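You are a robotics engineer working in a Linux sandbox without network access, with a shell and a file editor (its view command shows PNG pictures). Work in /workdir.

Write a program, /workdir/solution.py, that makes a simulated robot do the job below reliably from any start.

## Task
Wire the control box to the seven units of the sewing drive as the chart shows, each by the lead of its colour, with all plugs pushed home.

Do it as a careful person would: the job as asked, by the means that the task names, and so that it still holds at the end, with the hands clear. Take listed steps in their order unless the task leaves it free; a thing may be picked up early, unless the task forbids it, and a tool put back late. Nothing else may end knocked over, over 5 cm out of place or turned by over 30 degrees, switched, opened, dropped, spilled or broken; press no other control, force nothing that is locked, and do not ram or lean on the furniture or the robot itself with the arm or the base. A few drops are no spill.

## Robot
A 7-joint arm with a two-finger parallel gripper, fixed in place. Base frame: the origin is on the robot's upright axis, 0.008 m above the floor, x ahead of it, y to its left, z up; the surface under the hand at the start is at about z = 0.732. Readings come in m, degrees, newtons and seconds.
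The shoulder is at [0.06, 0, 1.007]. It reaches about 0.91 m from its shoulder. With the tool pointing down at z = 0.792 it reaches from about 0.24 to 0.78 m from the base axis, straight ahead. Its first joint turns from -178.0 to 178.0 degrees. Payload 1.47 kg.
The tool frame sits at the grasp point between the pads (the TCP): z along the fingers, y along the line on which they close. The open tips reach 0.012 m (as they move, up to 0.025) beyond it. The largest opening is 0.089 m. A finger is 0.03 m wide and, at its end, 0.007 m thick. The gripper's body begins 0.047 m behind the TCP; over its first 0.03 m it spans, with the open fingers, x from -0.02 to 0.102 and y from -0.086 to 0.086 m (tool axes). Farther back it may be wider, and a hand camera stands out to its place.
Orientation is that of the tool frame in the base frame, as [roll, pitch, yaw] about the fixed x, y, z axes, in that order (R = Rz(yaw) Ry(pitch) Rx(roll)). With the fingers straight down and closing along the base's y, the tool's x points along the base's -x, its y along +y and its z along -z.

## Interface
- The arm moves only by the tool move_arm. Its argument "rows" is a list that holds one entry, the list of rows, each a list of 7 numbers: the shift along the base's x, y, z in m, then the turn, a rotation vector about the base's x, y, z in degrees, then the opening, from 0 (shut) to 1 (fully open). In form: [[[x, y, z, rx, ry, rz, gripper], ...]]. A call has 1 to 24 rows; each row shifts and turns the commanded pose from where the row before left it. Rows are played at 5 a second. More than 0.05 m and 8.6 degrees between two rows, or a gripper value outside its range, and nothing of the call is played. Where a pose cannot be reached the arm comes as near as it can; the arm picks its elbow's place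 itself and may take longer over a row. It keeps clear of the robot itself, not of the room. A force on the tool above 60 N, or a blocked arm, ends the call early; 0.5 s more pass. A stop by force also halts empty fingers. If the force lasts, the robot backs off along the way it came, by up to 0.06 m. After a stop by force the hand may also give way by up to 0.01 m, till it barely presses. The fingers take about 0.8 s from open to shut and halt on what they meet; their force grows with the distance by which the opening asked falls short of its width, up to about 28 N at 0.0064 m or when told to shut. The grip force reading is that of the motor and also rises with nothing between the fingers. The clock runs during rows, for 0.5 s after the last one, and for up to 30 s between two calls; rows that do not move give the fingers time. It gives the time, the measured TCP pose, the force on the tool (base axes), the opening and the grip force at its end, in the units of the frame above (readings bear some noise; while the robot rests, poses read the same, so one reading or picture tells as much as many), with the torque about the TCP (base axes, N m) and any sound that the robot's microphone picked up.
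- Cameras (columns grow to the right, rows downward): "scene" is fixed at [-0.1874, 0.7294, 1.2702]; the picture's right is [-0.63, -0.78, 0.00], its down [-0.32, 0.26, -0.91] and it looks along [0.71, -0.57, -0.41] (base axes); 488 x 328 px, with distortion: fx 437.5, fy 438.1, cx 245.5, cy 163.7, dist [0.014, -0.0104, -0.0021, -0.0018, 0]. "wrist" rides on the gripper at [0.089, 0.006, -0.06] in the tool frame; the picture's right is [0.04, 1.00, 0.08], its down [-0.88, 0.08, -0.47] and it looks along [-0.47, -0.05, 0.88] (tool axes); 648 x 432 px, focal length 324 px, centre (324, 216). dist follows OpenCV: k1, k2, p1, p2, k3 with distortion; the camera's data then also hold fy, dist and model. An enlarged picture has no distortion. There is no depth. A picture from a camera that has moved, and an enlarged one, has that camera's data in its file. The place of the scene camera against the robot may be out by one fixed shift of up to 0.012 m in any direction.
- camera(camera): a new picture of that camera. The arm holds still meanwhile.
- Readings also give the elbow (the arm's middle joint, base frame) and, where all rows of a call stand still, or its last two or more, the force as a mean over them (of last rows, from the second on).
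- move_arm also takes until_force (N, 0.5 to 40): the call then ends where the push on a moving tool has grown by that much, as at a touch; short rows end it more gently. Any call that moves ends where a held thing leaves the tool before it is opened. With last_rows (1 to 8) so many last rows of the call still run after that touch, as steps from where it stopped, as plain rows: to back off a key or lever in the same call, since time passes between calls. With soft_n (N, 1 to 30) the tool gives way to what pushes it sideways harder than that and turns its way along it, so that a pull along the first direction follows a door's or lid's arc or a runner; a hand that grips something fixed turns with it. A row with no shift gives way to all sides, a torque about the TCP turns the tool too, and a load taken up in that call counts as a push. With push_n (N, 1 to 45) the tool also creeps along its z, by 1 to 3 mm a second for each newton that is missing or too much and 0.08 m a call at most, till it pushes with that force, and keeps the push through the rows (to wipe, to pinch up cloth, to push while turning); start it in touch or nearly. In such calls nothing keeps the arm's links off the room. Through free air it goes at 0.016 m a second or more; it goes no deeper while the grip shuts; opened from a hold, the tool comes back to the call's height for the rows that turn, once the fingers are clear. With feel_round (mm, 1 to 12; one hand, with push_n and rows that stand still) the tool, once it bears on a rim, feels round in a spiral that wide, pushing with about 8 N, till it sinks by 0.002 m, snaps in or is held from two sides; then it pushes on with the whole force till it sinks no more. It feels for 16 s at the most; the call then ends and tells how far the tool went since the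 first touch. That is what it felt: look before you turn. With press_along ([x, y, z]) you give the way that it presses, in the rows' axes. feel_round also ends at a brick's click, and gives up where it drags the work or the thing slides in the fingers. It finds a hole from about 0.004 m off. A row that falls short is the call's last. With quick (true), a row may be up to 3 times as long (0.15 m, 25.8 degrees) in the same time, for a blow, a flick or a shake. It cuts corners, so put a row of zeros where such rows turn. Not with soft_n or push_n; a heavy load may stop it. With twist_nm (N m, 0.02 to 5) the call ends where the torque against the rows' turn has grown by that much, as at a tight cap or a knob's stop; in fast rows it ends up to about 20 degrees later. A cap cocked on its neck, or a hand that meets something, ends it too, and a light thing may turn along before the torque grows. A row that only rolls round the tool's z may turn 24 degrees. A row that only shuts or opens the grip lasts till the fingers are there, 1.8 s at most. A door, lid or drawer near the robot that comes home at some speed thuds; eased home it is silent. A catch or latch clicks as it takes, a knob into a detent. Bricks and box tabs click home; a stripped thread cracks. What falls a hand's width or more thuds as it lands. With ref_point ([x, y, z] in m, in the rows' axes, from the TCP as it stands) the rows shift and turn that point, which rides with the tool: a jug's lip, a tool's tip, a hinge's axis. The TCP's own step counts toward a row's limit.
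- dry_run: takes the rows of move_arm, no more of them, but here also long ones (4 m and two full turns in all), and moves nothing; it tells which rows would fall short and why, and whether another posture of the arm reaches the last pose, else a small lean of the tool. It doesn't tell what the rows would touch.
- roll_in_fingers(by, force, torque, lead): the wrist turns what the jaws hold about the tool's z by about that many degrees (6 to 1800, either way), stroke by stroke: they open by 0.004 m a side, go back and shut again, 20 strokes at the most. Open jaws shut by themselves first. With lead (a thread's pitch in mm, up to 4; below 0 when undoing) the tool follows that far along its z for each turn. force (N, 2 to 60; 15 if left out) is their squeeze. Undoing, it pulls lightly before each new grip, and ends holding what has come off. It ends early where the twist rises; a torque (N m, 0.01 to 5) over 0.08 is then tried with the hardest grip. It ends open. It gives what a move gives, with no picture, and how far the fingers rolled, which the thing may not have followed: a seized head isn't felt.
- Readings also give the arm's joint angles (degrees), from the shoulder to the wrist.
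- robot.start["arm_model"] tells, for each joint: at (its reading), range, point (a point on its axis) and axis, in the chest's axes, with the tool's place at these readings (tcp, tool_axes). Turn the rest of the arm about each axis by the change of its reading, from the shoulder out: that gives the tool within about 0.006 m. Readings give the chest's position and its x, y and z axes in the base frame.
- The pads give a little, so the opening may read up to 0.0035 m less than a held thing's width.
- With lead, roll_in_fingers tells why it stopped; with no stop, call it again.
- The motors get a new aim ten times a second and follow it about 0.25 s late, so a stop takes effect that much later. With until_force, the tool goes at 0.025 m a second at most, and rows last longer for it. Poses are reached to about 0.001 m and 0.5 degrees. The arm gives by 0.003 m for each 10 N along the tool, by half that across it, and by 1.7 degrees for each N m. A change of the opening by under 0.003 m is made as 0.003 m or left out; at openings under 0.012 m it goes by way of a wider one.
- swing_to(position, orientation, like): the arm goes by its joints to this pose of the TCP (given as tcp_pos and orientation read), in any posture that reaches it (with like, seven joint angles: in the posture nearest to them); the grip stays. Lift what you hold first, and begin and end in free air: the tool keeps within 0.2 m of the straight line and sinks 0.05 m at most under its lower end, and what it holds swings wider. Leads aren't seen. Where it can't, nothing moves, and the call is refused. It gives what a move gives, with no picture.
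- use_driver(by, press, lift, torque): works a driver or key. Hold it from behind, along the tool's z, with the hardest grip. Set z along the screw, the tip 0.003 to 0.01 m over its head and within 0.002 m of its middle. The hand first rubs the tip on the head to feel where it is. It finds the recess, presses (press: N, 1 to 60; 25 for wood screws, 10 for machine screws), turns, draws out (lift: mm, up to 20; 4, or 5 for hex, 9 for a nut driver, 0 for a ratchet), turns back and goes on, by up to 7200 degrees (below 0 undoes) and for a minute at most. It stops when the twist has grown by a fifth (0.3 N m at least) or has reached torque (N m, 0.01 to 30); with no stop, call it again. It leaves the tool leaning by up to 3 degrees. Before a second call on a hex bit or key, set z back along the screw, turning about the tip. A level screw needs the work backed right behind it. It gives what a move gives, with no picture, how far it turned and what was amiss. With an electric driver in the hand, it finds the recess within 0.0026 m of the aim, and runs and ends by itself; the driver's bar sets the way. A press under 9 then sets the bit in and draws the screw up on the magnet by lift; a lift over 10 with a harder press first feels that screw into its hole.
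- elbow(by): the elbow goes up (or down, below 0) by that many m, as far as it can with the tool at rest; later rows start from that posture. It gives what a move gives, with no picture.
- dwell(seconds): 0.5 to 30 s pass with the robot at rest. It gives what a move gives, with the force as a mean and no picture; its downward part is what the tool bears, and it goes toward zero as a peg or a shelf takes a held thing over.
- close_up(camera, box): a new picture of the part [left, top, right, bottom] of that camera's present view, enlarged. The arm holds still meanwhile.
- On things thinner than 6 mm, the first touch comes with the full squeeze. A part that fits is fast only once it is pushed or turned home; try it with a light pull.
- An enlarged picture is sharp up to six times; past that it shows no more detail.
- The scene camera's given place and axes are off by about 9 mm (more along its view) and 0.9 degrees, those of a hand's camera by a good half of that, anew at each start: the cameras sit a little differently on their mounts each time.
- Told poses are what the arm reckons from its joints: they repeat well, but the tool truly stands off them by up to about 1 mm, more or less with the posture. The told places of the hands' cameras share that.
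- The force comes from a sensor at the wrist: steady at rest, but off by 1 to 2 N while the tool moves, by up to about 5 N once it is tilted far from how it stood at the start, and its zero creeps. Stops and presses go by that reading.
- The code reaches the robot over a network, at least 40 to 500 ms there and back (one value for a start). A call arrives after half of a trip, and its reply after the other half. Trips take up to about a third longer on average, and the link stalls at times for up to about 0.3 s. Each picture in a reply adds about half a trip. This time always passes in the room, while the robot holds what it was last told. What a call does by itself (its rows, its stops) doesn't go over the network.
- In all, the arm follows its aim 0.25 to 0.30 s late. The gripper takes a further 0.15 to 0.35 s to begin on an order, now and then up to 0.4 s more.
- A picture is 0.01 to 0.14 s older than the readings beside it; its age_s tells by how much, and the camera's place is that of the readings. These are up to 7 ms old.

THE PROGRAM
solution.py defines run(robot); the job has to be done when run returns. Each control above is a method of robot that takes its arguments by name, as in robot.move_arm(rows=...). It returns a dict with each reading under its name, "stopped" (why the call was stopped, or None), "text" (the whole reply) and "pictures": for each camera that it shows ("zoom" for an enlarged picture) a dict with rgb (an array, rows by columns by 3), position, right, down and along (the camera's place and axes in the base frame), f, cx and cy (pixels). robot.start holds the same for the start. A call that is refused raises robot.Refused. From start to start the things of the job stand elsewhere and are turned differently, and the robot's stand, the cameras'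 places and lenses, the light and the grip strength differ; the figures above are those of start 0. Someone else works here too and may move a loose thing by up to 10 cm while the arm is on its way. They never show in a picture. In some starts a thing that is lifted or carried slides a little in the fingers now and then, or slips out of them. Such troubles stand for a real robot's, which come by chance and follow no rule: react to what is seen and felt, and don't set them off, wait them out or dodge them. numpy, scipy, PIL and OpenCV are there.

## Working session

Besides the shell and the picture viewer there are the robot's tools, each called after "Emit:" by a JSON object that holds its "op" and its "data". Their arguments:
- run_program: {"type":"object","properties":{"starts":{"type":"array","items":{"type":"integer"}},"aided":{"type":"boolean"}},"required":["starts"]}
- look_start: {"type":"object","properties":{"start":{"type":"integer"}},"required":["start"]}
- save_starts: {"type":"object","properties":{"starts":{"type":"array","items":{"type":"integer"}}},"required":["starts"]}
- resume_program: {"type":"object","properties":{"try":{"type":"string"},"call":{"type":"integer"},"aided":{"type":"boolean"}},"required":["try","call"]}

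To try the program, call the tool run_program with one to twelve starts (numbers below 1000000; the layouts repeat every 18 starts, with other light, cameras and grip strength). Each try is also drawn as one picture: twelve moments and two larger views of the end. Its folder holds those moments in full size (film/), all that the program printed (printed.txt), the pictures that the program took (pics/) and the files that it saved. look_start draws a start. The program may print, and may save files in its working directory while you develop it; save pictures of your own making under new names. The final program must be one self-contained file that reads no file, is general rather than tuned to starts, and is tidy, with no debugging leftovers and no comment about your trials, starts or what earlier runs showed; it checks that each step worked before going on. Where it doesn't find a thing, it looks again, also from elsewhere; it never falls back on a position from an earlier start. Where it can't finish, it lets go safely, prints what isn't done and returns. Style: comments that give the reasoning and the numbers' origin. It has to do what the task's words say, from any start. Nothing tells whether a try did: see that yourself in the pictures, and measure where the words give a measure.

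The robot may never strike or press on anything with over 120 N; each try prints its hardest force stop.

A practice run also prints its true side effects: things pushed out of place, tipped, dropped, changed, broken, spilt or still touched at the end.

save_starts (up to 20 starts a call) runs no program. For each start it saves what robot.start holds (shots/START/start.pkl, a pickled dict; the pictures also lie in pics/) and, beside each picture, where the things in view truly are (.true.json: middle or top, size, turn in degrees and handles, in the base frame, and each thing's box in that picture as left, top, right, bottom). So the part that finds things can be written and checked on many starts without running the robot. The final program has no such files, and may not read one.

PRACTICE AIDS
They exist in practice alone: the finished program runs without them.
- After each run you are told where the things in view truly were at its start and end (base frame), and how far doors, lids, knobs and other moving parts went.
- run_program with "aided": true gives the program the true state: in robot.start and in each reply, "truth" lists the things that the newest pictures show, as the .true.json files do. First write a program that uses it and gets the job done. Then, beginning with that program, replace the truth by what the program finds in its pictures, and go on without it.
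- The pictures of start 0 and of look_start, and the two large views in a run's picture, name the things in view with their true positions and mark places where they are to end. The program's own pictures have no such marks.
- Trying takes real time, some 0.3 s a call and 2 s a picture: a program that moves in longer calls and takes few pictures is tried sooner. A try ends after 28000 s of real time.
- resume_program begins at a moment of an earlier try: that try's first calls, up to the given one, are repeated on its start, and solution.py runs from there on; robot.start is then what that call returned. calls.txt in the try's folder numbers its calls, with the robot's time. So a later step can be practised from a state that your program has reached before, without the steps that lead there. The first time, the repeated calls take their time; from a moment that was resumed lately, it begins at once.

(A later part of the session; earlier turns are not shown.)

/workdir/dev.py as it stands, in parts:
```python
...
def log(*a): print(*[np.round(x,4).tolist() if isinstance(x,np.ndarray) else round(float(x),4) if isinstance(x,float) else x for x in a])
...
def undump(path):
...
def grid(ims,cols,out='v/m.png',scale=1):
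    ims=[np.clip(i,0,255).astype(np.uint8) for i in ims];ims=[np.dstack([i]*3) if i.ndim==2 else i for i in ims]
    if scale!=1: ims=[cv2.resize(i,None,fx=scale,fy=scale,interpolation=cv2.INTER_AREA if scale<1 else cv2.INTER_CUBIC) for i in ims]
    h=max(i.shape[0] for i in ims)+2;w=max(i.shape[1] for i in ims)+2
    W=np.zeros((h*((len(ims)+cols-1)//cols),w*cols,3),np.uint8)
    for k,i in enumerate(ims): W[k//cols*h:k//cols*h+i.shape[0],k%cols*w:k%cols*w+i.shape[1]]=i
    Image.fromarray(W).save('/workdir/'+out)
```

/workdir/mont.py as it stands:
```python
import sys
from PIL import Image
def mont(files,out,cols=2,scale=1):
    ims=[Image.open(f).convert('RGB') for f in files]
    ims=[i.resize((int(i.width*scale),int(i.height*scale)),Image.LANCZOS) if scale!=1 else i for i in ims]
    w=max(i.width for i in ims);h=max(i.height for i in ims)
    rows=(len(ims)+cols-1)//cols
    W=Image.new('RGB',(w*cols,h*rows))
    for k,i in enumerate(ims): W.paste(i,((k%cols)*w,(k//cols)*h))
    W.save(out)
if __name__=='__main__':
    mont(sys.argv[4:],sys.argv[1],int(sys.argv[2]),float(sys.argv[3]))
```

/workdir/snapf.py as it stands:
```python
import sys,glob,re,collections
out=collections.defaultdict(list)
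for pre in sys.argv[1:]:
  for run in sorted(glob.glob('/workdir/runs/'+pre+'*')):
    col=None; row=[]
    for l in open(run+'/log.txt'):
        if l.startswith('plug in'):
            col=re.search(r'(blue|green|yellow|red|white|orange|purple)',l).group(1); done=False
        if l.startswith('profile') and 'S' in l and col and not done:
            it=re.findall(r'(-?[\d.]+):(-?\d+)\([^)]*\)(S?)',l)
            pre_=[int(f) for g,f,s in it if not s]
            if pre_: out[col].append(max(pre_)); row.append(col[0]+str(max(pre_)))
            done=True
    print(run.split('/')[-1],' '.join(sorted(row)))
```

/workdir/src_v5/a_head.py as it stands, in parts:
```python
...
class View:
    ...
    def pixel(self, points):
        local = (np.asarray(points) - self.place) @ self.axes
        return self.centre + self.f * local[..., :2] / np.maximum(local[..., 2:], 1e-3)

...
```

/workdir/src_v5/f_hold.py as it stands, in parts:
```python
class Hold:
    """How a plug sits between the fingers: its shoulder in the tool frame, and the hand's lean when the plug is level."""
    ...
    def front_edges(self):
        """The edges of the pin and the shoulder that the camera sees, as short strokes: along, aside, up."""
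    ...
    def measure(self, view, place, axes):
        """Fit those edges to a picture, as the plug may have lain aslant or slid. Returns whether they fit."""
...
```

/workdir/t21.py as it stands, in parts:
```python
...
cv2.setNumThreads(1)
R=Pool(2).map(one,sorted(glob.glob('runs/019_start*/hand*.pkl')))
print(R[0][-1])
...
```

```bash
cd /workdir && awk '/===== 1327/{p=1} /===== 1573/{p=0} p' runs/034_start42/log.txt | grep -n "^held\|^profile\|^plug in\|REAR\|RESULT\|^seated.*port 7" | cut -c1-900; python3 pic.py 034_start42 1420-2100 5 0.5; cat pic.py | head -30
```

```text
65:plug in port 7 purple [0.0211, 0.0, 0.0245] 7 0.0
67:held purple [-0.72, -0.21, -1.0] 21.0 0.6061
76:profile 13.8:0(-0,-0) 13.1:3(-0,0) 13.0:5(0,0) 13.0:5(0,0) 13.0:5(0,0) [-0.4, 13.0, -0.1]
82:profile -0.4:9(-0,1) -0.4:12(0,2) -0.5:13(0,1) -0.5:15(1,2) -0.5:15(1,2) [-0.2, -0.5, -0.9]
90:profile 13.1:0(0,-0) 13.1:4(0,1) 13.1:5(-0,2) 13.1:6(-0,2) 13.1:5(-0,0) [0.4, 13.1, 2.3]
99:profile -0.1:8(0,2) -0.0:11(1,1) -0.1:16(1,3) -0.2:15(1,2) 0.1:12(-0,0) 0.1:15(-0,1) 0.0:15(-0,1) -0.0:14(-1,0) [-0.1, -0.0, 0.5]
109:profile 13.7:0(-0,-0) 12.6:1(-0,-0) 11.6:3(0,-1) 10.7:3(-0,-2) 11.0:4(0,-2) 11.0:7(-0,0) 10.9:7(-0,0) [0.4, 10.9, -5.0]
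114:profile 0.0:8(-1,-0) 0.0:13(0,2) -0.1:15(-0,2) -0.2:14(-0,1) [0.1, -0.2, 0.3]
122:profile 13.1:0(-0,0) 12.9:3(-0,0) 12.9:5(-0,0) 12.9:5(-0,0) 12.7:6(0,0) [1.4, 12.7, -0.6]
127:profile -0.2:7(-0,0) -0.3:12(-0,1) -0.5:15(0,1) -2.4:6(-2,-5) [-0.5, -2.4, -4.1]
141:profile 10.3:10(0,-2) 10.2:15(-0,1) 10.1:19(-0,2) 9.9:21(1,3) 9.7:23(1,2) 9.9:25(-0,2) 9.6:28(1,2) 9.5:31(1,4) 9.1:32(-1,2) 8.9:34(1,3) 8.6:38(1,3) 8.6:36(-1,2) 8.6:36(0,1) [0.6, 8.6, -3.0]
147:REAR PUSH
155:profile 8.6:3(-0,-1) 8.5:4(-0,-1) 8.4:5(0,-1) [-0.2, 8.4, -2.0]
166:profile 7.1:6(-0,-0) 6.3:7(0,-0) 4.7:6(0,-0) 1.8:5(0,-0) 0.1:4(0,0) -2.0:3(0,-0) -3.4:3(0,0) -4.6:4(0,-0) -6.1:3(0,0) [1.4, -6.1, -2.9]
171:RESULT port 7 purple False
194:seatedno port 7 purple [(0.16, -12.0), (0.0, -12.1)]
195:seated the unit for port 7 purple [(0.86, 0.5)]
[('852', '1428.2'), ('860', '1448.4'), ('956', '1568.0'), ('958', '1570.9'), ('960', '1573.8'), ('962', '1578.9'), ('975', '1612.0'), ('992', '1664.0'), ('993', '1664.7'), ('1011', '1694.2'), ('1025', '1728.5'), ('1026', '1729.1'), ('1042', '1759.4'), ('1070', '1824.5'), ('1073', '1829.6'), ('1075', '1832.5'), ('1077', '1835.5'), ('1081', '1843.4'), ('1095', '1870.9'), ('1107', '1899.3'), ('1125', '1927.8'), ('1137', '1952.1'), ('1155', '1981.2'), ('1167', '2005.3'), ('1170', '2010.4'), ('1172', '2013.3'), ('1174', '2016.2'), ('1176', '2022.6'), ('1194', '2050.8'), ('1206', '2075.2')]
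#!/usr/bin/env python3
"""pic.py RUN t0-t1[,t0-t1...] [cols scale]: montage of the program's pictures between robot times; z suffix = zooms only"""
import sys,glob,os
from mont import mont
run=glob.glob('/workdir/runs/'+sys.argv[1])[0]
calls=[l.split() for l in open(run+'/calls.txt')]
cs=[c for c in calls if len(c)>3 and c[3] in('camera','close_up')]
fs=sorted(glob.glob(run+'/pics/*.png'),key=lambda f:int(os.path.basename(f).split('_')[0]))
fs=[f for f in fs if not os.path.basename(f).startswith('000_')]
cs=cs[-len(fs):];fs=fs[-len(cs):];sel=[]
for r in sys.argv[2].split(','):
    z=r.endswith('z');t0,t1=map(float,r.rstrip('z').split('-'))
    sel+=[(c,f) for c,f in zip(cs,fs) if t0<=float(c[1])<=t1 and (not z or 'zoom' in f)]
print([(c[0],c[1]) for c,f in sel])
mont([f for c,f in sel],'/workdir/v/m.png',int(sys.argv[3]) if len(sys.argv)>3 else 3,float(sys.argv[4]) if len(sys.argv)>4 else .62)
```

View /workdir/v/m.png

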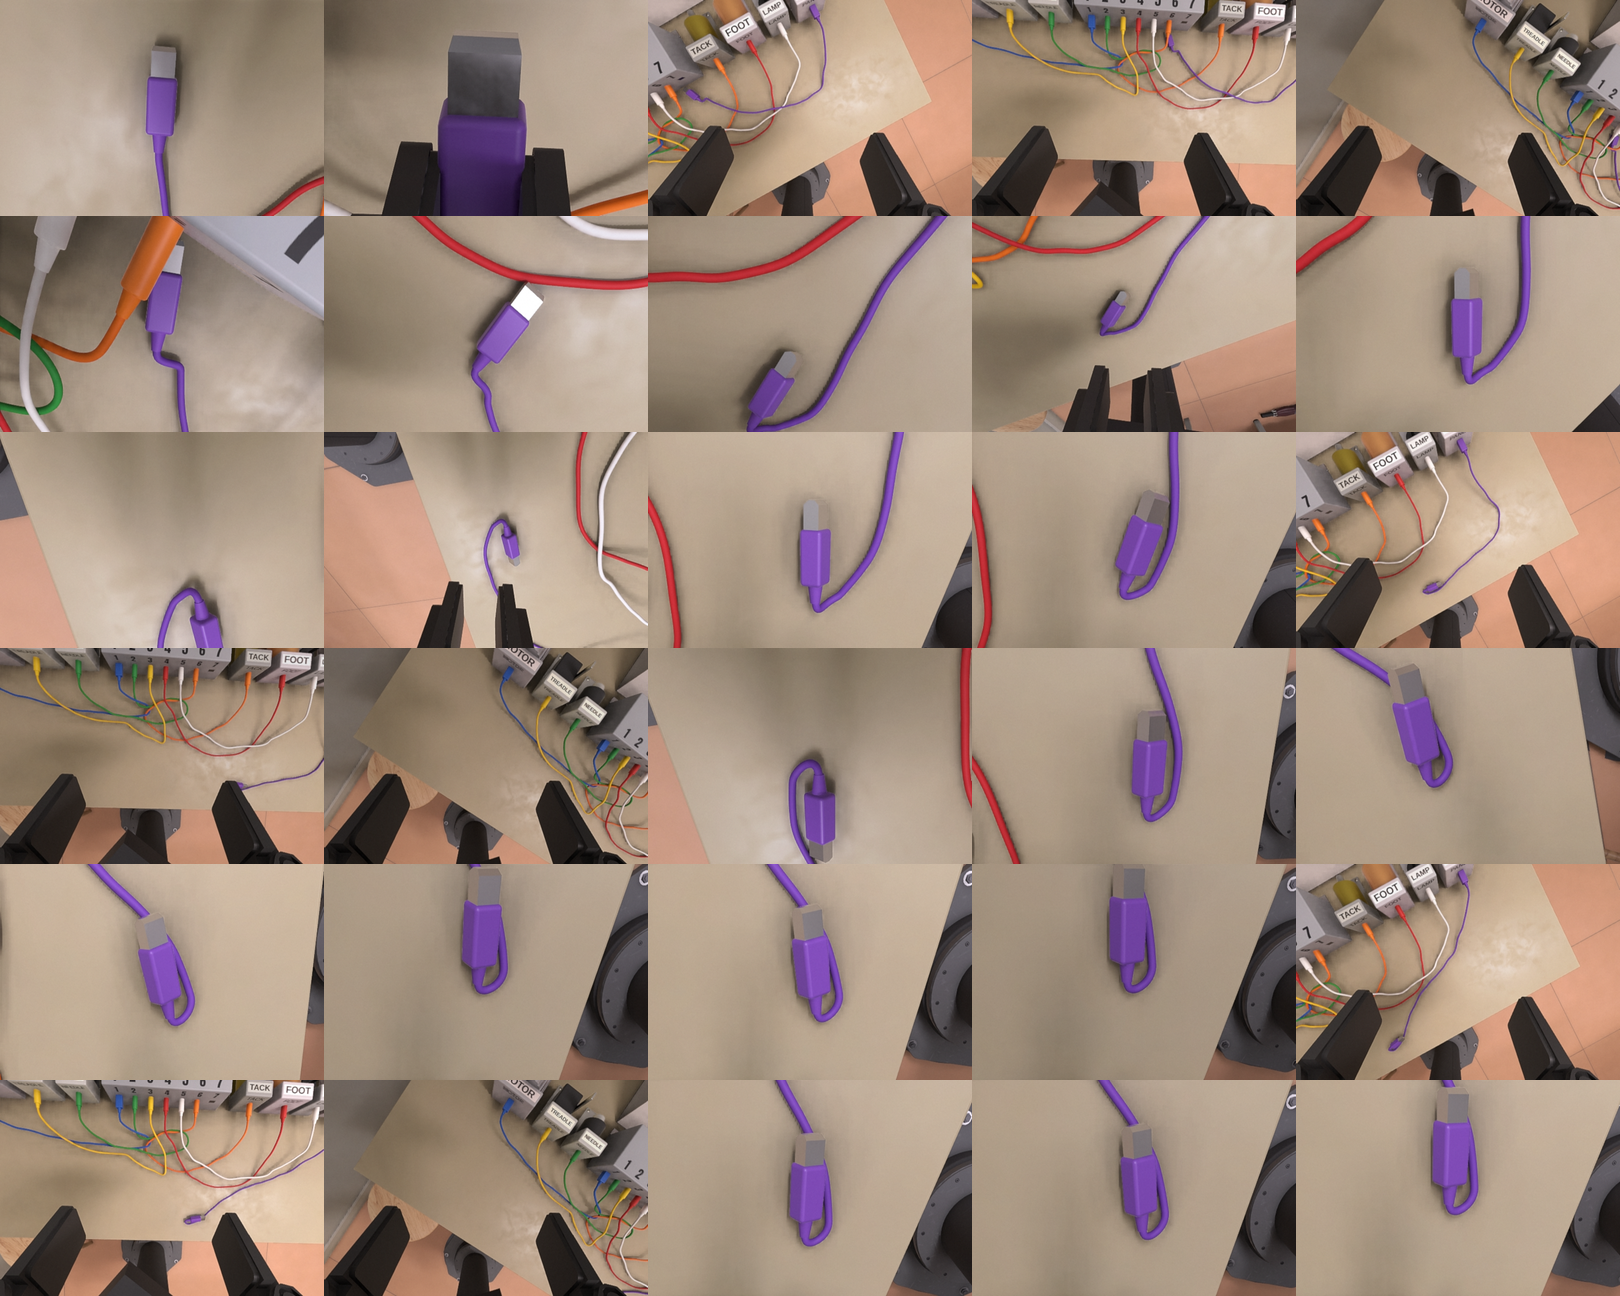

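```bash
cd /workdir && grep -h "^held" runs/034*/log.txt runs/025*/log.txt | awk '{print $(NF-1), $0}' | sort -g | awk 'NR<8 || ($1>4)' ; grep -c "" /dev/null; grep -h "^held" runs/034*/log.txt runs/025*/log.txt | wc -l; cat dev.py; ls runs/034_start42/*.pkl | tr '\n' ' '; ls t21* 
```

```text
-8.0 held orange [-1.84, 0.12, -4.0] -8.0 0.7225
-4.5 held purple [-0.24, 0.0, -1.0] -4.5 0.7558
-4.0 held green [-0.4, 0.33, -1.0] -4.0 0.7397
-4.0 held orange [0.16, -0.12, -1.0] -4.0 0.7526
-3.5 held orange [-0.44, 0.08, -3.0] -3.5 0.7081
-3.5 held yellow [-0.56, 0.66, -0.5] -3.5 0.7365
-3.0 held blue [-0.2, 0.0, -1.0] -3.0 0.765
4.5 held green [0.4, -0.16, 0.5] 4.5 0.6989
4.5 held yellow [-0.12, -0.13, 0.0] 4.5 0.7126
5.0 held red [-0.76, -0.63, 0.0] 5.0 0.729
5.5 held blue [-0.84, 0.33, 0.5] 5.5 0.6547
5.5 held blue [0.48, -0.17, 0.0] 5.5 0.6479
5.5 held purple [0.0, -0.25, 0.5] 5.5 0.7321
6.0 held purple [0.6, 0.42, 0.5] 6.0 0.6476
6.5 held blue [-1.08, 0.21, 0.0] 6.5 0.627
6.5 held blue [0.24, 0.67, 0.5] 6.5 0.6067
7.5 held orange [0.24, 0.04, -1.0] 7.5 0.6737
8.0 held blue [-0.04, -0.08, -0.5] 8.0 0.6961
8.5 held green [0.64, 0.25, 1.0] 8.5 0.6432
9.0 held blue [-0.04, -0.17, 0.0] 9.0 0.6508
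12.0 held blue [-2.36, 0.04, 1.0] 12.0 0.6853
13.0 held white [-0.88, -0.5, 0.0] 13.0 0.6439
14.0 held yellow [-0.4, -0.54, -0.5] 14.0 0.6096
21.0 held purple [-0.72, -0.21, -1.0] 21.0 0.6061
0
353
import glob,pickle,sys,time
for _f in sorted(glob.glob('/workdir/src/*.py')): exec(compile(open(_f).read(),_f,'exec'))
from PIL import Image
np.set_printoptions(precision=4,suppress=True,linewidth=170)
def log(*a): print(*[np.round(x,4).tolist() if isinstance(x,np.ndarray) else round(float(x),4) if isinstance(x,float) else x for x in a])
def dump(*a): pass
def undump(path):
    def conv(o):
        if isinstance(o,list): return [conv(a) for a in o]
        if isinstance(o,dict):
            d={k:conv(a) for k,a in o.items() if k!='__c'}
            if '__c' in o:
                x=object.__new__(globals()[o['__c']]);x.__dict__.update(d);return x
            return d
        return o
    return conv(pickle.load(open(path,'rb')))
def grid(ims,cols,out='v/m.png',scale=1):
    ims=[np.clip(i,0,255).astype(np.uint8) for i in ims];ims=[np.dstack([i]*3) if i.ndim==2 else i for i in ims]
    if scale!=1: ims=[cv2.resize(i,None,fx=scale,fy=scale,interpolation=cv2.INTER_AREA if scale<1 else cv2.INTER_CUBIC) for i in ims]
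    h=max(i.shape[0] for i in ims)+2;w=max(i.shape[1] for i in ims)+2
    W=np.zeros((h*((len(ims)+cols-1)//cols),w*cols,3),np.uint8)
    for k,i in enumerate(ims): W[k//cols*h:k//cols*h+i.shape[0],k%cols*w:k%cols*w+i.shape[1]]=i
    Image.fromarray(W).save('/workdir/'+out)
runs/034_start42/hand000089.pkl runs/034_start42/hand000168.pkl runs/034_start42/hand000247.pkl runs/034_start42/hand000376.pkl runs/034_start42/hand000449.pkl runs/034_start42/hand000525.pkl runs/034_start42/hand000604.pkl runs/034_start42/hand000673.pkl runs/034_start42/hand000747.pkl runs/034_start42/hand000821.pkl runs/034_start42/hand000901.pkl runs/034_start42/hand000987.pkl runs/034_start42/hand001062.pkl runs/034_start42/hand001448.pkl runs/034_start42/stock000064.pkl runs/034_start42/stock000137.pkl runs/034_start42/stock000223.pkl runs/034_start42/stock000294.pkl runs/034_start42/stock000428.pkl runs/034_start42/stock000499.pkl runs/034_start42/stock000572.pkl runs/034_start42/stock000651.pkl runs/034_start42/stock000720.pkl runs/034_start42/stock000794.pkl runs/034_start42/stock000871.pkl runs/034_start42/stock000957.pkl runs/034_start42/stock001036.pkl runs/034_start42/stock001111.pkl runs/034_start42/stock001328.pkl runs/034_start42/stock001574.pkl runs/034_start42/stock001835.pkl runs/034_start42/stock002016.pkl runs/034_start42/stock002196.pkl runs/034_start42/stock002377.pkl runs/034_start42/stock002555.pkl runs/034_start42/survey.pkl t21.py
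```

```bash
cd /workdir && cat > t40.py <<'E'
exec(open('dev.py').read())
import re
ims=[]
for d in sorted(glob.glob('runs/034*')+glob.glob('runs/025*')):
    L=open(d+'/log.txt').read().split('\n')
    hs=[(i,l) for i,l in enumerate(L) if l.startswith('held')]
    fs=sorted(glob.glob(d+'/hand*.pkl'))
    for (i,l),f in zip(hs,fs):
        dp=float(l.split()[-2])
        if abs(dp)>=6.5:
            j=next(k for k in range(i,len(L)) if L[k].startswith(('RESULT','=====','plug in')) or k==len(L)-1)
            pr=[x for x in L[i:j] if x.startswith('profile')]
            print(d[5:],l,len(pr),L[j][:50], '|', pr[0][:120] if pr else '')
            view,place,axes,sh,ahead,plug,name=undump(f)
            pitch=np.degrees(np.arctan2(ahead[2],ahead[0]))
            h=Hold(plug,sh,pitch); h.measure(view,place,axes)
            im=view.rgb.copy()
            fr=np.stack([axes@h.ahead,axes[:,1],np.cross(axes[:,1],axes@h.ahead)])
            for s in view.pixel(place+axes@h.shoulder+h.front_edges()@fr):
                cv2.line(im,tuple(s[0].astype(int).tolist()),tuple(s[1].astype(int).tolist()),(0,255,0),1)
            cv2.putText(im,'%s %.0f'%(d[5:],dp),(5,25),0,.8,(255,0,0),2)
            ims.append(im)
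grid(ims,4,scale=.62)
E
python3 t40.py | grep -v "^held"
```

```text
025_start20 held orange [0.24, 0.04, -1.0] 7.5 0.6737 3 RESULT the unit for port 6 orange True | profile 10.4:0(-0,-0) 8.9:0(-0,-0) 7.1:2(-0,-0) 6.2:4(0,0) 6.2:4(0,0) 5.3:5(1,-1) [-0.2, 5.3, -0.3]
025_start27 held blue [-0.04, -0.17, 0.0] 9.0 0.6508 2 RESULT port 1 blue True | profile 14.4:0(0,-0) 13.6:0(0,-0) 12.0:1(-0,-0) 10.4:2(-0,-1) 9.7:3(0,-0) [0.0, 9.7, -0.5]
025_start29 held blue [0.24, 0.67, 0.5] 6.5 0.6067 2 RESULT port 1 blue True | profile 14.3:-0(-0,0) 12.4:0(0,-0) 10.5:0(0,-0) 9.5:2(-1,0) 9.0:3(-1,0) [0.1, 9.0, -0.4]
025_start31 held green [0.64, 0.25, 1.0] 8.5 0.6432 2 RESULT the unit for port 2 green True | profile 14.5:0(0,0) 13.3:0(0,0) 11.9:1(0,-0) 10.3:3(-0,0) 9.7:4(-1,0) [0.6, 9.7, -0.1]
025_start35 held blue [-0.04, -0.08, -0.5] 8.0 0.6961 2 RESULT port 1 blue True | profile 14.5:0(0,0) 13.6:0(0,-0) 11.1:0(-0,-0) 10.3:1(0,0) 9.0:3(1,0) [-0.4, 9.0, -0.3]
034_start37 held orange [-1.84, 0.12, -4.0] -8.0 0.7225 7 RESULT port 6 orange True | profile 11.3:3(1,-0) 11.3:6(-1,2) 11.3:7(-1,2) 11.3:5(-0,0) [0.4, 11.3, -0.6]
034_start42 held yellow [-0.4, -0.54, -0.5] 14.0 0.6096 3 RESULT the unit for port 3 yellow True | profile 13.9:0(-0,-0) 13.5:2(1,-1) 11.7:3(0,-1) 10.8:4(0,-0) 10.8:4(0,-0) 10.3:6(-0,-0) [-0.3, 10.3, -1.4]
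034_start42 held purple [-0.72, -0.21, -1.0] 21.0 0.6061 11 RESULT port 7 purple False | profile 13.8:0(-0,-0) 13.1:3(-0,0) 13.0:5(0,0) 13.0:5(0,0) 13.0:5(0,0) [-0.4, 13.0, -0.1]
034_start47 held blue [-1.08, 0.21, 0.0] 6.5 0.627 2 RESULT port 1 blue True | profile 13.7:0(0,-0) 12.0:0(-0,-0) 11.0:1(0,-1) 9.7:1(1,0) 8.4:2(2,-0) [0.2, 8.4, -0.7]
034_start53 held blue [-2.36, 0.04, 1.0] 12.0 0.6853 2 RESULT port 1 blue True | profile 13.9:-0(-0,-1) 12.6:1(0,-1) 11.4:2(1,-0) 10.2:2(1,-0) 9.1:3(2,0) [0.5, 9.1, -0.7]
034_start53 held white [-0.88, -0.5, 0.0] 13.0 0.6439 3 RESULT the unit for port 5 white True | profile 10.3:1(0,0) 9.7:2(1,0) 8.3:3(0,0) 7.8:3(0,0) 6.9:5(1,0) 6.4:5(2,1) 6.4:5(2,1) [0.5, 6.4, -0.1]
```

View /workdir/v/m.png

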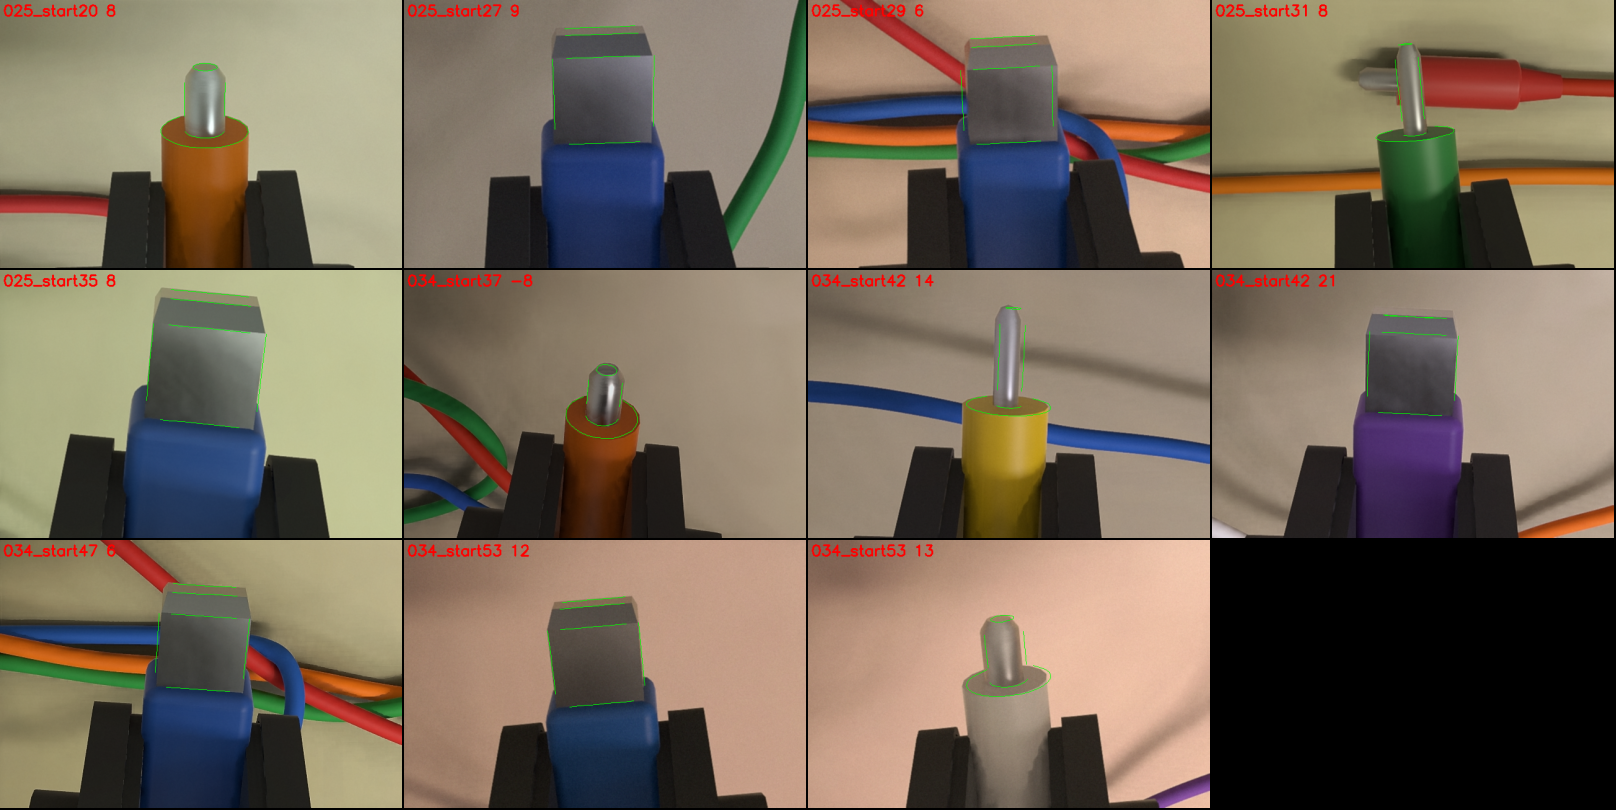

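```bash
cd /workdir && cat > rp.py <<'E'
import glob
for d in sorted(glob.glob('runs/02[2-9]_start*')+glob.glob('runs/03*_start*')):
    try: L=[l for l in open(d+'/log.txt').read().split('\n') if not l.startswith('    ')]
    except: continue
    for i,l in enumerate(L):
        if l.startswith('REAR'):
            j=next((k for k in range(i,len(L)) if L[k].startswith(('RESULT','=====','stock'))),i)
            short=lambda p:' '.join(p.split()[1:2]+['..']+p.split()[-5:-3]) if p.startswith('profile') else p[:30]
            print(d[5:],short(L[i-1]),'=>',[short(p) for p in L[i:j] if p.startswith('profile')],L[j][6:45])
E
python3 rp.py
```

```text
022_start14 6.2:5(0,3) .. 1.8:36(1,2) 1.7:35(1,2) => ['11.7:0(0,0) .. 2.0:5(-0,1) 2.0:5(-0,1)', '2.1:7(-1,2) .. -1.4:22(-0,2)S -1.7:24(-0,2)S']  port 3 yellow True
022_start14 7.3:7(-0,0) .. 1.3:36(0,2) 1.3:35(1,0) => ['11.5:-0(0,0)S .. -0.1:2(-0,0)S -0.2:4(0,1)S', '-0.1:8(-1,2)S .. -0.4:17(-1,2)S -0.5:18(-1,2)S']  the unit for port 3 yellow True
022_start15 6.6:7(-0,0) .. 1.0:35(-1,0) 1.0:35(-1,0) => ['10.9:-1(-0,-0)S .. -0.7:2(-1,1)S -0.8:4(-1,2)S', '-1.0:6(-1,2)S .. -2.4:17(-0,0)S -2.4:19(-1,1)S']  the unit for port 3 yellow True
022_start15 8.3:9(-0,1) .. 2.3:36(0,2) 2.3:35(0,0) => ['9.6:-1(-1,-1)S .. 7.3:1(-1,-1)S 6.6:3(-1,-1)S', '6.5:5(-0,-1)S .. 5.4:17(-1,2)S 5.2:19(-0,1)S']  port 7 purple True
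022_start16 8.4:7(-1,1) .. 3.0:35(1,0) 3.0:35(1,0) => ['10.0:-1(-0,0)S .. 0.3:3(2,0)S 0.3:4(2,1)S', '0.5:9(-0,2)S .. 0.2:16(-0,2)S 0.1:18(-1,3)S']  the unit for port 3 yellow True
022_start9 0.8:7(-0,0)S .. -2.7:21(0,1)S -3.8:21(0,0)S => ['7.0:1(-0,0)S .. -1.4:2(0,-0)S -1.7:5(1,1)S', '-1.6:7(1,1)S .. -2.2:16(0,1)S -2.2:19(1,2)S']  the unit for port 6 orange True
022_start9 -0.5:3(-0,1) .. -2.4:23(0,2) -3.5:23(-1,2) => ['11.7:-0(0,0) .. -2.0:4(1,1) -2.1:4(2,0)', '-1.9:9(1,4) .. -5.0:19(-0,2) -5.1:22(0,3)']  port 3 yellow False
022_start9 1.2:3(0,1) .. -2.2:23(-0,1) -3.3:24(-0,1) => ['9.5:-0(-1,-0) .. -2.0:4(1,1) -2.1:6(1,1)', '-1.7:9(1,4) .. -5.0:21(-1,3) -5.2:24(-1,3)']  port 3 yellow False
023_start15 RESEAT 0.0112 [-0.08, -0.14, 0 => ['6.4:-0(-0,0) .. 1.2:5(0,-0) 1.2:6(-0,0)', '1.3:9(1,2) .. -4.8:39(-1,6) -4.9:39(-1,6)'] {'blue': [(0.052, 0.13, -28, 0.99)], 'y
024_start15 RESEAT 0.0144 [-0.36, 0.39, 0. => ['9.8:0(0,0) .. 0.4:4(-0,0) 0.3:5(-1,1)', '0.3:8(-1,1) .. -4.8:38(1,3) -4.9:38(0,4)'] {'yellow': [(0.301, 0.235, 81, 0.82), (
025_start19 4.9:13(-1,2) .. -1.2:21(0,0)S -5.6:17(1,2)S => ['7.3:-0(0,-0)S .. -3.8:1(2,0)S -5.0:1(1,1)S', '-5.9:1(-0,4)S .. profile -5.9:1(-0,4)S']  port 4 red True
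025_start25 5.4:11(-0,2) .. -1.9:31(-1,1) -3.0:31(-1,-0) => ['3.5:-0(0,0) .. 0.5:6(-1,1) 0.6:4(0,0)', '0.6:7(0,1) .. -1.7:20(-1,2)S -1.8:23(0,3)S']  port 4 red True
025_start25 4.5:14(-0,2) .. -2.9:28(-1,2)S -3.3:29(-2,2)S => ['6.8:0(0,0)S .. -0.3:0(0,0)S -1.1:3(-1,2)S', '-1.1:4(0,1)S .. -1.5:17(-1,3)S -1.9:19(-1,3)S']  port 4 red True
025_start25 5.1:13(-0,3) .. -2.2:29(0,-2) -3.3:30(-1,-0) => ['4.1:0(0,0) .. 0.7:3(-0,0) 0.8:4(0,0)', '0.6:8(-1,3) .. -2.1:22(-1,3)S -2.2:25(-1,4)S']  port 4 red True
034_start36 5.7:-3(-0,1) .. profile 5.7:-3(-0,1) => ['6.2:0(0,0) .. 3.2:4(-0,1) 2.7:3(0,-1)', '2.4:7(-0,1) .. -1.5:23(1,1)S -1.5:25(-0,1)S']  port 5 white True
034_start42 10.3:10(0,-2) .. 8.6:36(-1,2) 8.6:36(0,1) => ['8.6:3(-0,-1) .. 8.5:4(-0,-1) 8.4:5(0,-1)', '7.1:6(-0,-0) .. -4.6:4(0,-0) -6.1:3(0,0)']  port 7 purple False
034_start43 7.5:2(0,-1) .. -2.1:32(-1,-1) -3.5:33(-2,2) => ['8.6:0(0,0) .. 1.2:4(-1,1) 1.2:4(-1,1)']  port 3 yellow False
034_start43 7.8:2(-1,-2) .. -3.0:35(-2,1) -3.2:36(-2,2) => ['7.6:0(-0,-0) .. 1.4:5(-0,1) 1.4:5(-0,0)', '1.7:8(-1,1) .. -2.3:31(-0,7)S -2.6:33(-0,8)S']  port 3 yellow True
```

```bash
cd /workdir && n=$(grep -n "^REAR" runs/034_start36/log.txt | head -1 | cut -d: -f1); sed -n "$((n-12)),$((n))p" runs/034_start36/log.txt | cut -c1-230; echo; n=$(grep -n "^RESULT port 3 yellow False" runs/034_start43/log.txt | head -1 | cut -d: -f1); sed -n "$((n-10)),$((n))p" runs/034_start43/log.txt | cut -c1-230; python3 snapf.py 034 | cut -c1-200
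```

```text
    mv 1303.2 [0.5642, 0.058, 0.7997] [179.9, -4.4, 2.6] F [-35.1, -1.7, 1.9] M [0.0, 0.56, 0.02] w 0.0113 [12, 19, -5, 124, 2, 33, 2]   {'stops so far': '1, the hardest at 64 N'}
    mv 1304.2 [0.5643, 0.058, 0.7998] [179.9, -4.3, 2.6] F [-34.5, -0.7, 1.1] M [0.01, 0.56, 0.02] w 0.0113 [12, 19, -5, 124, 2, 33, 2]   {'stops so far': '1, the hardest at 64 N'}
    mv 1305.3 [0.5647, 0.0581, 0.7998] [179.9, -4.2, 2.6] F [-35.3, -1.5, 2.1] M [-0.01, 0.57, 0.03] w 0.0113 [12, 19, -5, 124, 2, 33, 2]   {'stops so far': '1, the hardest at 64 N'}
    mv 1306.3 [0.5647, 0.0582, 0.7998] [179.8, -4.1, 2.6] F [-35.6, -1.4, 2.5] M [0.0, 0.56, 0.02] w 0.0113 [12, 19, -5, 123, 2, 33, 2]   {'stops so far': '1, the hardest at 64 N'}
    mv 1307.4 [0.5648, 0.0582, 0.7998] [179.8, -4.0, 2.6] F [-34.3, -1.1, 0.9] M [-0.02, 0.57, 0.02] w 0.0113 [12, 20, -5, 123, 2, 33, 2]   {'stops so far': '1, the hardest at 64 N'}
    mv 1308.4 [0.5649, 0.0582, 0.7999] [179.8, -3.9, 2.6] F [-34.6, -1.2, 1.2] M [0.02, 0.56, 0.03] w 0.0113 [12, 20, -5, 123, 2, 34, 2]   {'stops so far': '1, the hardest at 64 N'}
    mv 1309.5 [0.5649, 0.0582, 0.7999] [179.8, -3.8, 2.6] F [-35.4, -2.0, 2.2] M [0.0, 0.55, 0.02] w 0.0113 [12, 20, -5, 123, 2, 34, 2]   {'stops so far': '1, the hardest at 64 N'}
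    mv 1310.5 [0.565, 0.0582, 0.7999] [179.8, -3.7, 2.6] F [-34.9, -1.1, 1.5] M [0.01, 0.57, 0.03] w 0.0113 [12, 20, -5, 123, 2, 34, 2]   {'stops so far': '1, the hardest at 64 N'}
    mv 1311.6 [0.565, 0.0582, 0.8] [179.8, -3.6, 2.6] F [-34.2, -1.8, 0.9] M [0.01, 0.56, 0.04] w 0.0113 [12, 20, -5, 123, 2, 34, 2]   {'stops so far': '1, the hardest at 64 N'}
    mv 1312.7 [0.5651, 0.0582, 0.8] [179.8, -3.5, 2.6] F [-35.8, -1.8, 2.9] M [0.01, 0.57, 0.03] w 0.0113 [12, 20, -5, 123, 2, 34, 2]   {'stops so far': '1, the hardest at 64 N'}
    mv 1314.2 [0.5652, 0.0582, 0.8] [179.8, -3.4, 2.6] F [-1.8, 0.1, -0.5] M [0.03, -0.03, 0.01] w 0.0117 [12, 20, -5, 123, 2, 34, 2]  stopped in row 2: the arm was blocked; the command {'stops so far': '2, the hardest at 64 N'}
    mv 1315.6 [0.5658, 0.0581, 0.7994] [179.8, -3.4, 2.6] F [-0.3, -0.3, 0.0] M [0.03, -0.05, 0.01] w 0.0183 [12, 20, -5, 123, 2, 34, 2]   {'stops so far': '2, the hardest at 64 N'}
REAR PUSH

    mv 1268.2 [0.5771, 0.2149, 0.8073] [-179.8, -6.2, 3.3] F [-7.7, -1.4, 4.6] M [-0.09, 0.03, -0.04] w 0.0 [-5, 29, 30, 112, -26, 39, 37]   
    mv 1269.3 [0.5772, 0.2149, 0.8074] [-179.9, -5.9, 3.3] F [-9.8, -1.5, 4.0] M [-0.11, 0.04, -0.04] w 0.0 [-5, 29, 30, 112, -26, 40, 37]   
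    mv 1270.4 [0.5774, 0.2147, 0.8077] [179.8, -5.8, 3.6] F [-10.9, -1.0, 1.8] M [-0.12, 0.05, -0.03] w 0.0 [-5, 29, 30, 111, -26, 40, 37]   
    mv 1271.5 [0.5786, 0.2147, 0.8076] [179.9, -5.8, 3.6] F [-10.2, -0.4, 1.9] M [-0.12, 0.11, -0.02] w 0.0 [-5, 30, 30, 111, -26, 40, 37]   
    mv 1272.6 [0.5787, 0.2148, 0.8087] [179.8, -5.6, 3.6] F [-13.6, -1.2, 2.0] M [-0.1, 0.12, -0.04] w 0.0 [-5, 30, 30, 111, -26, 40, 37]   
    mv 1273.7 [0.5788, 0.2148, 0.8088] [179.8, -5.4, 3.6] F [-16.1, -1.5, 2.5] M [-0.17, 0.22, -0.07] w 0.0 [-5, 30, 30, 110, -25, 41, 37]   
    mv 1274.8 [0.579, 0.2148, 0.8092] [179.8, -5.1, 3.7] F [-19.0, -1.0, 2.5] M [-0.19, 0.29, -0.06] w 0.0 [-5, 30, 30, 110, -25, 41, 36]   
    mv 1276.5 [0.5783, 0.2164, 0.8104] [179.8, -4.8, 3.7] F [-2.9, 0.4, 1.1] M [-0.11, 0.02, -0.02] w 0.0 [-5, 30, 30, 110, -25, 42, 36]  stopped in row 2: the held thing left the tool; th 
    mv 1277.6 [0.5782, 0.2165, 0.8103] [179.8, -5.0, 3.8] F [-3.3, 0.3, 1.2] M [-0.12, 0.01, -0.02] w 0.0 [-5, 30, 30, 110, -25, 42, 36]   
    mv 1278.7 [0.5781, 0.2165, 0.8109] [179.8, -5.1, 3.8] F [-1.1, 0.5, 0.1] M [-0.08, -0.06, -0.01] w 0.0 [-5, 30, 30, 110, -25, 42, 36]   
RESULT port 3 yellow False
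034_start36 b17 b17 g20 g23 o20 o26 p19 p22 r18 r21 w17 w19 y20 y20
034_start37 b6 b8 g7 g8 o12 p11 p6 r7 w12 w8 y6 y8
034_start38 b10 b7 g11 g9 o10 o9 p9 p9 r8 r9 w8 y7 y8
034_start39 b6 b6 g6 g6 o10 o6 p11 p5 r8 w5 w5 y6 y7
034_start41 b15 b22 g19 g20 o18 o25 p16 p17 r21 r22 w19 w20 y21 y21
034_start42 b16 b22 g18 g22 o15 o21 p18 r19 r21 w20 w21 y18 y22
034_start43 b5 b6 g6 g9 o8 p6 p7 r13 r5 w4 w8 y25 y7
034_start47 b5 b5 g4 g5 o5 p4 p5 r4 r4 w5 w5 y4 y5
034_start49 b10 b9 g14 g18 o12 o12 p9 p9 r11 r12 w14 w14 y14 y8
034_start50 b13 b16 g15 g17 o14 o19 p12 p16 r15 r16 w14 w14 y15 y16
034_start52 b13 b17 g10 g18 o8 o9 p11 p8 r10 r12 w11 w12 y16 y16
034_start53 b6 b7 g7 g7 o10 p6 p8 w11 w5 y5 y6
```

```bash
cd /workdir && n=$(grep -n "^REAR" runs/034_start36/log.txt | head -1 | cut -d: -f1); sed -n "$((n-50)),$((n-12))p" runs/034_start36/log.txt | cut -c1-120; echo; grep -v "^    " runs/034_start43/log.txt | grep -A14 "^plug in port 3 yellow" | grep -v ^seated | cut -c1-700; python3 pic.py 034_start43 1195-1300 3 0.8
```

```text
    mv 1266.4 [0.5612, 0.0581, 0.7977] [-180.0, -8.2, 2.5] F [-1.3, -0.1, 2.4] M [-0.02, -0.14, 0.0] w 0.0117 [12, 18, -
    mv 1267.5 [0.5613, 0.0582, 0.7979] [180.0, -8.0, 2.5] F [-3.8, -0.3, 2.0] M [-0.01, -0.08, 0.0] w 0.0117 [12, 18, -6
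    mv 1268.5 [0.5614, 0.0582, 0.7979] [180.0, -7.8, 2.5] F [-6.9, -0.5, 3.5] M [-0.01, -0.05, 0.0] w 0.0117 [12, 18, -6
    mv 1269.5 [0.5615, 0.0582, 0.7981] [180.0, -7.6, 2.5] F [-4.3, -0.1, 0.0] M [-0.02, 0.01, 0.0] w 0.0117 [12, 18, -6,
profile 6.2:-5(0,-2) 6.2:-3(0,3) 6.2:-1(0,3) 6.1:1(-0,3) 6.0:4(-0,2) 5.9:7(-0,4) 5.8:4(0,0) [0.8, 5.8, 1.2]
    mv 1270.6 [0.5618, 0.0581, 0.7984] [-180.0, -7.4, 2.5] F [-7.2, -0.3, 1.4] M [-0.02, 0.02, 0.0] w 0.0117 [12, 18, -6
    mv 1271.6 [0.5619, 0.0581, 0.7984] [179.9, -7.3, 2.5] F [-10.1, -0.6, 2.9] M [-0.01, 0.05, 0.0] w 0.0117 [12, 18, -6
    mv 1272.7 [0.562, 0.0581, 0.7986] [179.9, -7.0, 2.5] F [-12.3, -0.7, 2.7] M [-0.02, 0.1, 0.0] w 0.0117 [12, 18, -6, 
    mv 1273.7 [0.5621, 0.058, 0.7987] [-180.0, -6.8, 2.6] F [-13.0, 0.0, 1.4] M [0.01, 0.15, 0.03] w 0.0117 [12, 18, -6,
    mv 1274.8 [0.5621, 0.058, 0.7986] [179.9, -6.6, 2.5] F [-13.1, -0.6, 0.3] M [-0.02, 0.21, 0.01] w 0.0117 [12, 18, -6
    mv 1276.0 [0.5622, 0.0579, 0.7986] [180.0, -6.5, 2.6] F [-14.9, -0.2, 0.8] M [0.02, 0.2, 0.03] w 0.0117 [12, 18, -6,
    mv 1277.0 [0.5625, 0.058, 0.7986] [179.9, -6.5, 2.5] F [-15.9, -0.9, 1.3] M [0.0, 0.23, 0.01] w 0.0117 [12, 18, -6, 
profile -0.3:7(0,2) -0.4:10(-0,3) -0.5:12(-0,3) -0.6:13(1,2) -0.6:13(-0,1) -0.7:15(0,1) -1.0:16(-0,2) [-0.2, -1.0, 0.5]
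    mv 1278.0 [0.5623, 0.058, 0.7983] [-180.0, -7.2, 2.5] F [-0.1, 0.2, -11.3] M [-0.01, 0.26, 0.02] w 0.0113 [12, 18, -
    mv 1279.1 [0.5616, 0.0578, 0.7977] [-179.9, -8.7, 2.5] F [6.7, 1.2, -6.5] M [0.01, 0.04, 0.04] w 0.0113 [12, 17, -6,
    mv 1280.1 [0.5616, 0.0578, 0.7976] [-179.9, -8.8, 2.5] F [3.0, 0.0, 0.4] M [0.02, -0.12, 0.01] w 0.0113 [12, 17, -6,
profile 5.7:-3(-0,1) [0.4, 5.7, 0.7]
    mv 1281.2 [0.5616, 0.0578, 0.7976] [180.0, -8.7, 2.5] F [0.4, -0.2, 2.8] M [0.01, -0.15, 0.0] w 0.0113 [12, 17, -6, 
    mv 1282.2 [0.5617, 0.0579, 0.7978] [-180.0, -8.5, 2.5] F [-1.3, -0.3, 2.7] M [0.01, -0.11, 0.0] w 0.0113 [12, 18, -6
    mv 1283.3 [0.5618, 0.0578, 0.7979] [-180.0, -8.3, 2.5] F [-3.3, -0.2, 3.0] M [0.02, -0.11, 0.01] w 0.0113 [12, 18, -
    mv 1284.3 [0.5619, 0.0578, 0.798] [180.0, -8.0, 2.5] F [-5.6, -0.2, 2.7] M [0.01, -0.04, 0.01] w 0.0113 [12, 18, -6,
    mv 1285.4 [0.562, 0.0579, 0.7982] [180.0, -7.7, 2.5] F [-7.4, -0.3, 2.4] M [-0.01, 0.01, 0.0] w 0.0113 [12, 18, -6, 
    mv 1286.4 [0.5621, 0.0579, 0.7985] [180.0, -7.5, 2.5] F [-8.9, -0.7, 2.2] M [0.04, 0.07, 0.01] w 0.0113 [12, 18, -6,
    mv 1287.5 [0.5622, 0.0579, 0.7987] [180.0, -7.2, 2.5] F [-10.7, -0.6, 1.8] M [0.01, 0.13, 0.01] w 0.0113 [12, 18, -6
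    mv 1288.6 [0.5623, 0.0579, 0.7988] [-180.0, -7.1, 2.5] F [-14.2, -0.9, 3.4] M [0.03, 0.16, 0.01] w 0.0113 [12, 18, -
    mv 1289.6 [0.5629, 0.0579, 0.7986] [180.0, -6.7, 2.6] F [-17.3, -0.1, 3.2] M [0.02, 0.24, 0.04] w 0.0113 [12, 18, -5
    mv 1290.6 [0.5631, 0.0579, 0.7988] [-180.0, -6.5, 2.6] F [-15.4, 0.0, 0.0] M [0.02, 0.34, 0.04] w 0.0113 [12, 18, -5
    mv 1291.7 [0.5634, 0.0582, 0.7991] [179.9, -6.3, 2.5] F [-19.5, -1.0, 1.6] M [0.0, 0.31, 0.01] w 0.0113 [12, 18, -6,
    mv 1292.7 [0.5634, 0.0582, 0.7991] [-180.0, -6.2, 2.6] F [-21.8, -0.3, 2.7] M [-0.01, 0.29, 0.02] w 0.0113 [12, 18, 
    mv 1293.8 [0.5636, 0.0582, 0.7993] [179.9, -6.0, 2.5] F [-25.5, -1.4, 3.2] M [-0.01, 0.34, 0.01] w 0.0113 [12, 19, -
    mv 1294.8 [0.5636, 0.0582, 0.7994] [179.9, -5.8, 2.6] F [-26.0, -0.6, 1.9] M [0.0, 0.37, 0.01] w 0.0113 [12, 19, -5,
    mv 1295.9 [0.5638, 0.0582, 0.7995] [179.9, -5.5, 2.5] F [-29.4, -1.6, 2.3] M [-0.02, 0.41, 0.01] w 0.0113 [12, 19, -
    mv 1296.9 [0.5639, 0.0582, 0.7996] [179.9, -5.3, 2.6] F [-29.8, -0.7, 0.9] M [-0.01, 0.47, 0.01] w 0.0113 [12, 19, -
    mv 1298.0 [0.5638, 0.058, 0.7995] [179.9, -5.0, 2.6] F [-34.8, -2.0, 3.2] M [-0.02, 0.52, 0.01] w 0.0113 [12, 19, -5
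    mv 1299.0 [0.5639, 0.0581, 0.7995] [179.9, -4.9, 2.6] F [-33.8, -1.9, 1.2] M [-0.01, 0.54, 0.0] w 0.0113 [12, 19, -5
    mv 1300.0 [0.564, 0.0581, 0.7996] [179.9, -4.8, 2.6] F [-34.7, -1.9, 1.6] M [-0.02, 0.57, 0.01] w 0.0113 [12, 19, -5
    mv 1301.1 [0.5641, 0.058, 0.7997] [179.9, -4.6, 2.6] F [-34.0, -1.0, 0.7] M [0.01, 0.58, 0.02] w 0.0113 [12, 19, -5,
    mv 1302.2 [0.5642, 0.058, 0.7997] [179.9, -4.5, 2.6] F [-35.8, -1.0, 2.6] M [0.01, 0.55, 0.01] w 0.0113 [12, 19, -5,
    mv 1303.2 [0.5642, 0.058, 0.7997] [179.9, -4.4, 2.6] F [-35.1, -1.7, 1.9] M [0.0, 0.56, 0.02] w 0.0113 [12, 19, -5, 

plug in port 3 yellow [0.0211, -0.0, 0.0245] 7 0.0
held yellow [-0.6, 0.42, 0.0] -0.5 0.7333
profile 14.8:0(0,1) 13.2:0(1,0) 11.5:-1(1,-2) 10.7:2(-2,0) 9.7:3(-1,0) [0.1, 9.7, -0.4]
profile 7.5:2(0,-1) 6.5:3(0,0) 5.5:5(-0,1) 4.9:6(-0,1) 4.2:8(-1,1) 2.9:9(-1,1) 2.9:12(-1,2) 2.8:14(-1,2) 1.9:15(-1,2) 1.9:18(-1,2) 1.8:20(-1,2) 1.7:25(-2,3) 1.7:24(-2,2) 1.5:26(-2,2) 1.1:29(-2,2) 0.6:31(-2,2) -0.8:31(-2,1) -1.7:31(-2,0) -2.1:32(-1,-1) -3.5:33(-2,2) [0.0, -3.5, -0.1]
REAR PUSH
regrip 0.0088 [-0.18, 0.68, 0.59]
profile 8.6:0(0,0) 8.1:-0(0,0) 6.2:0(-0,0) 3.7:0(0,1) 2.4:0(0,0) 1.7:0(0,0) 1.3:4(-1,1) 1.2:4(-1,1) 1.2:4(-1,1) [1.1, 1.2, 2.9]
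RESULT port 3 yellow False
truth []
truth []
truth []
--
plug in port 3 yellow [0.0208, 0.0, 0.0226] 7 0.0
held yellow [0.76, 0.0, -0.5] 0.5 0.7344
profile 15.3:0(0,0) 13.7:0(-0,-0) 11.8:0(0,-0) 11.2:0(1,-0) 9.5:3(-0,0) [0.4, 9.5, -0.6]
profile 7.8:2(-1,-2) 6.5:3(-1,-1) 5.5:4(-1,0) 4.8:7(-1,1) 4.0:8(-1,2) 3.3:9(-1,3) 2.9:11(-1,2) 2.5:13(-1,2) 2.3:15(-2,2) 2.0:17(-1,2) 1.6:19(-2,1) 1.1:20(-0,2) 1.1:23(-1,3) 1.0:25(-1,3) 0.9:28(-1,2) 0.5:31(-2,3) 0.1:32(-1,2) -0.6:32(-2,1) -1.8:32(-2,1) -2.2:34(-3,1) -3.0:35(-2,1) -3.2:36(-2,2) [0.0, -3.2, 0.4]
REAR PUSH
regrip 0.0084 [0.22, -0.1, -0.05]
profile 7.6:0(-0,-0) 6.1:-0(0,0) 4.8:1(0,-0) 3.2:1(0,0) 1.7:2(1,0) 1.6:4(0,1) 1.4:5(-0,1) 1.4:5(-0,0) [-0.1, 1.4, 2.1]
profile 1.7:8(-1,1) 1.5:11(-1,2) 0.7:11(-0,1) 0.2:13(-1,4) 0.1:16(0,5) -0.2:19(-1,5) -0.4:19(-0,4) -0.5:22(-1,5) -0.6:25(-1,4) -1.9:26(-1,5)S -2.1:28(1,6)S -2.3:31(-0,7)S -2.6:33(-0,8)S [1.9, -2.6, 7.5]
RESULT port 3 yellow True
truth []
truth []
truth []
[('697', '1213.8'), ('760', '1291.5'), ('762', '1294.2'), ('764', '1296.9')]
```

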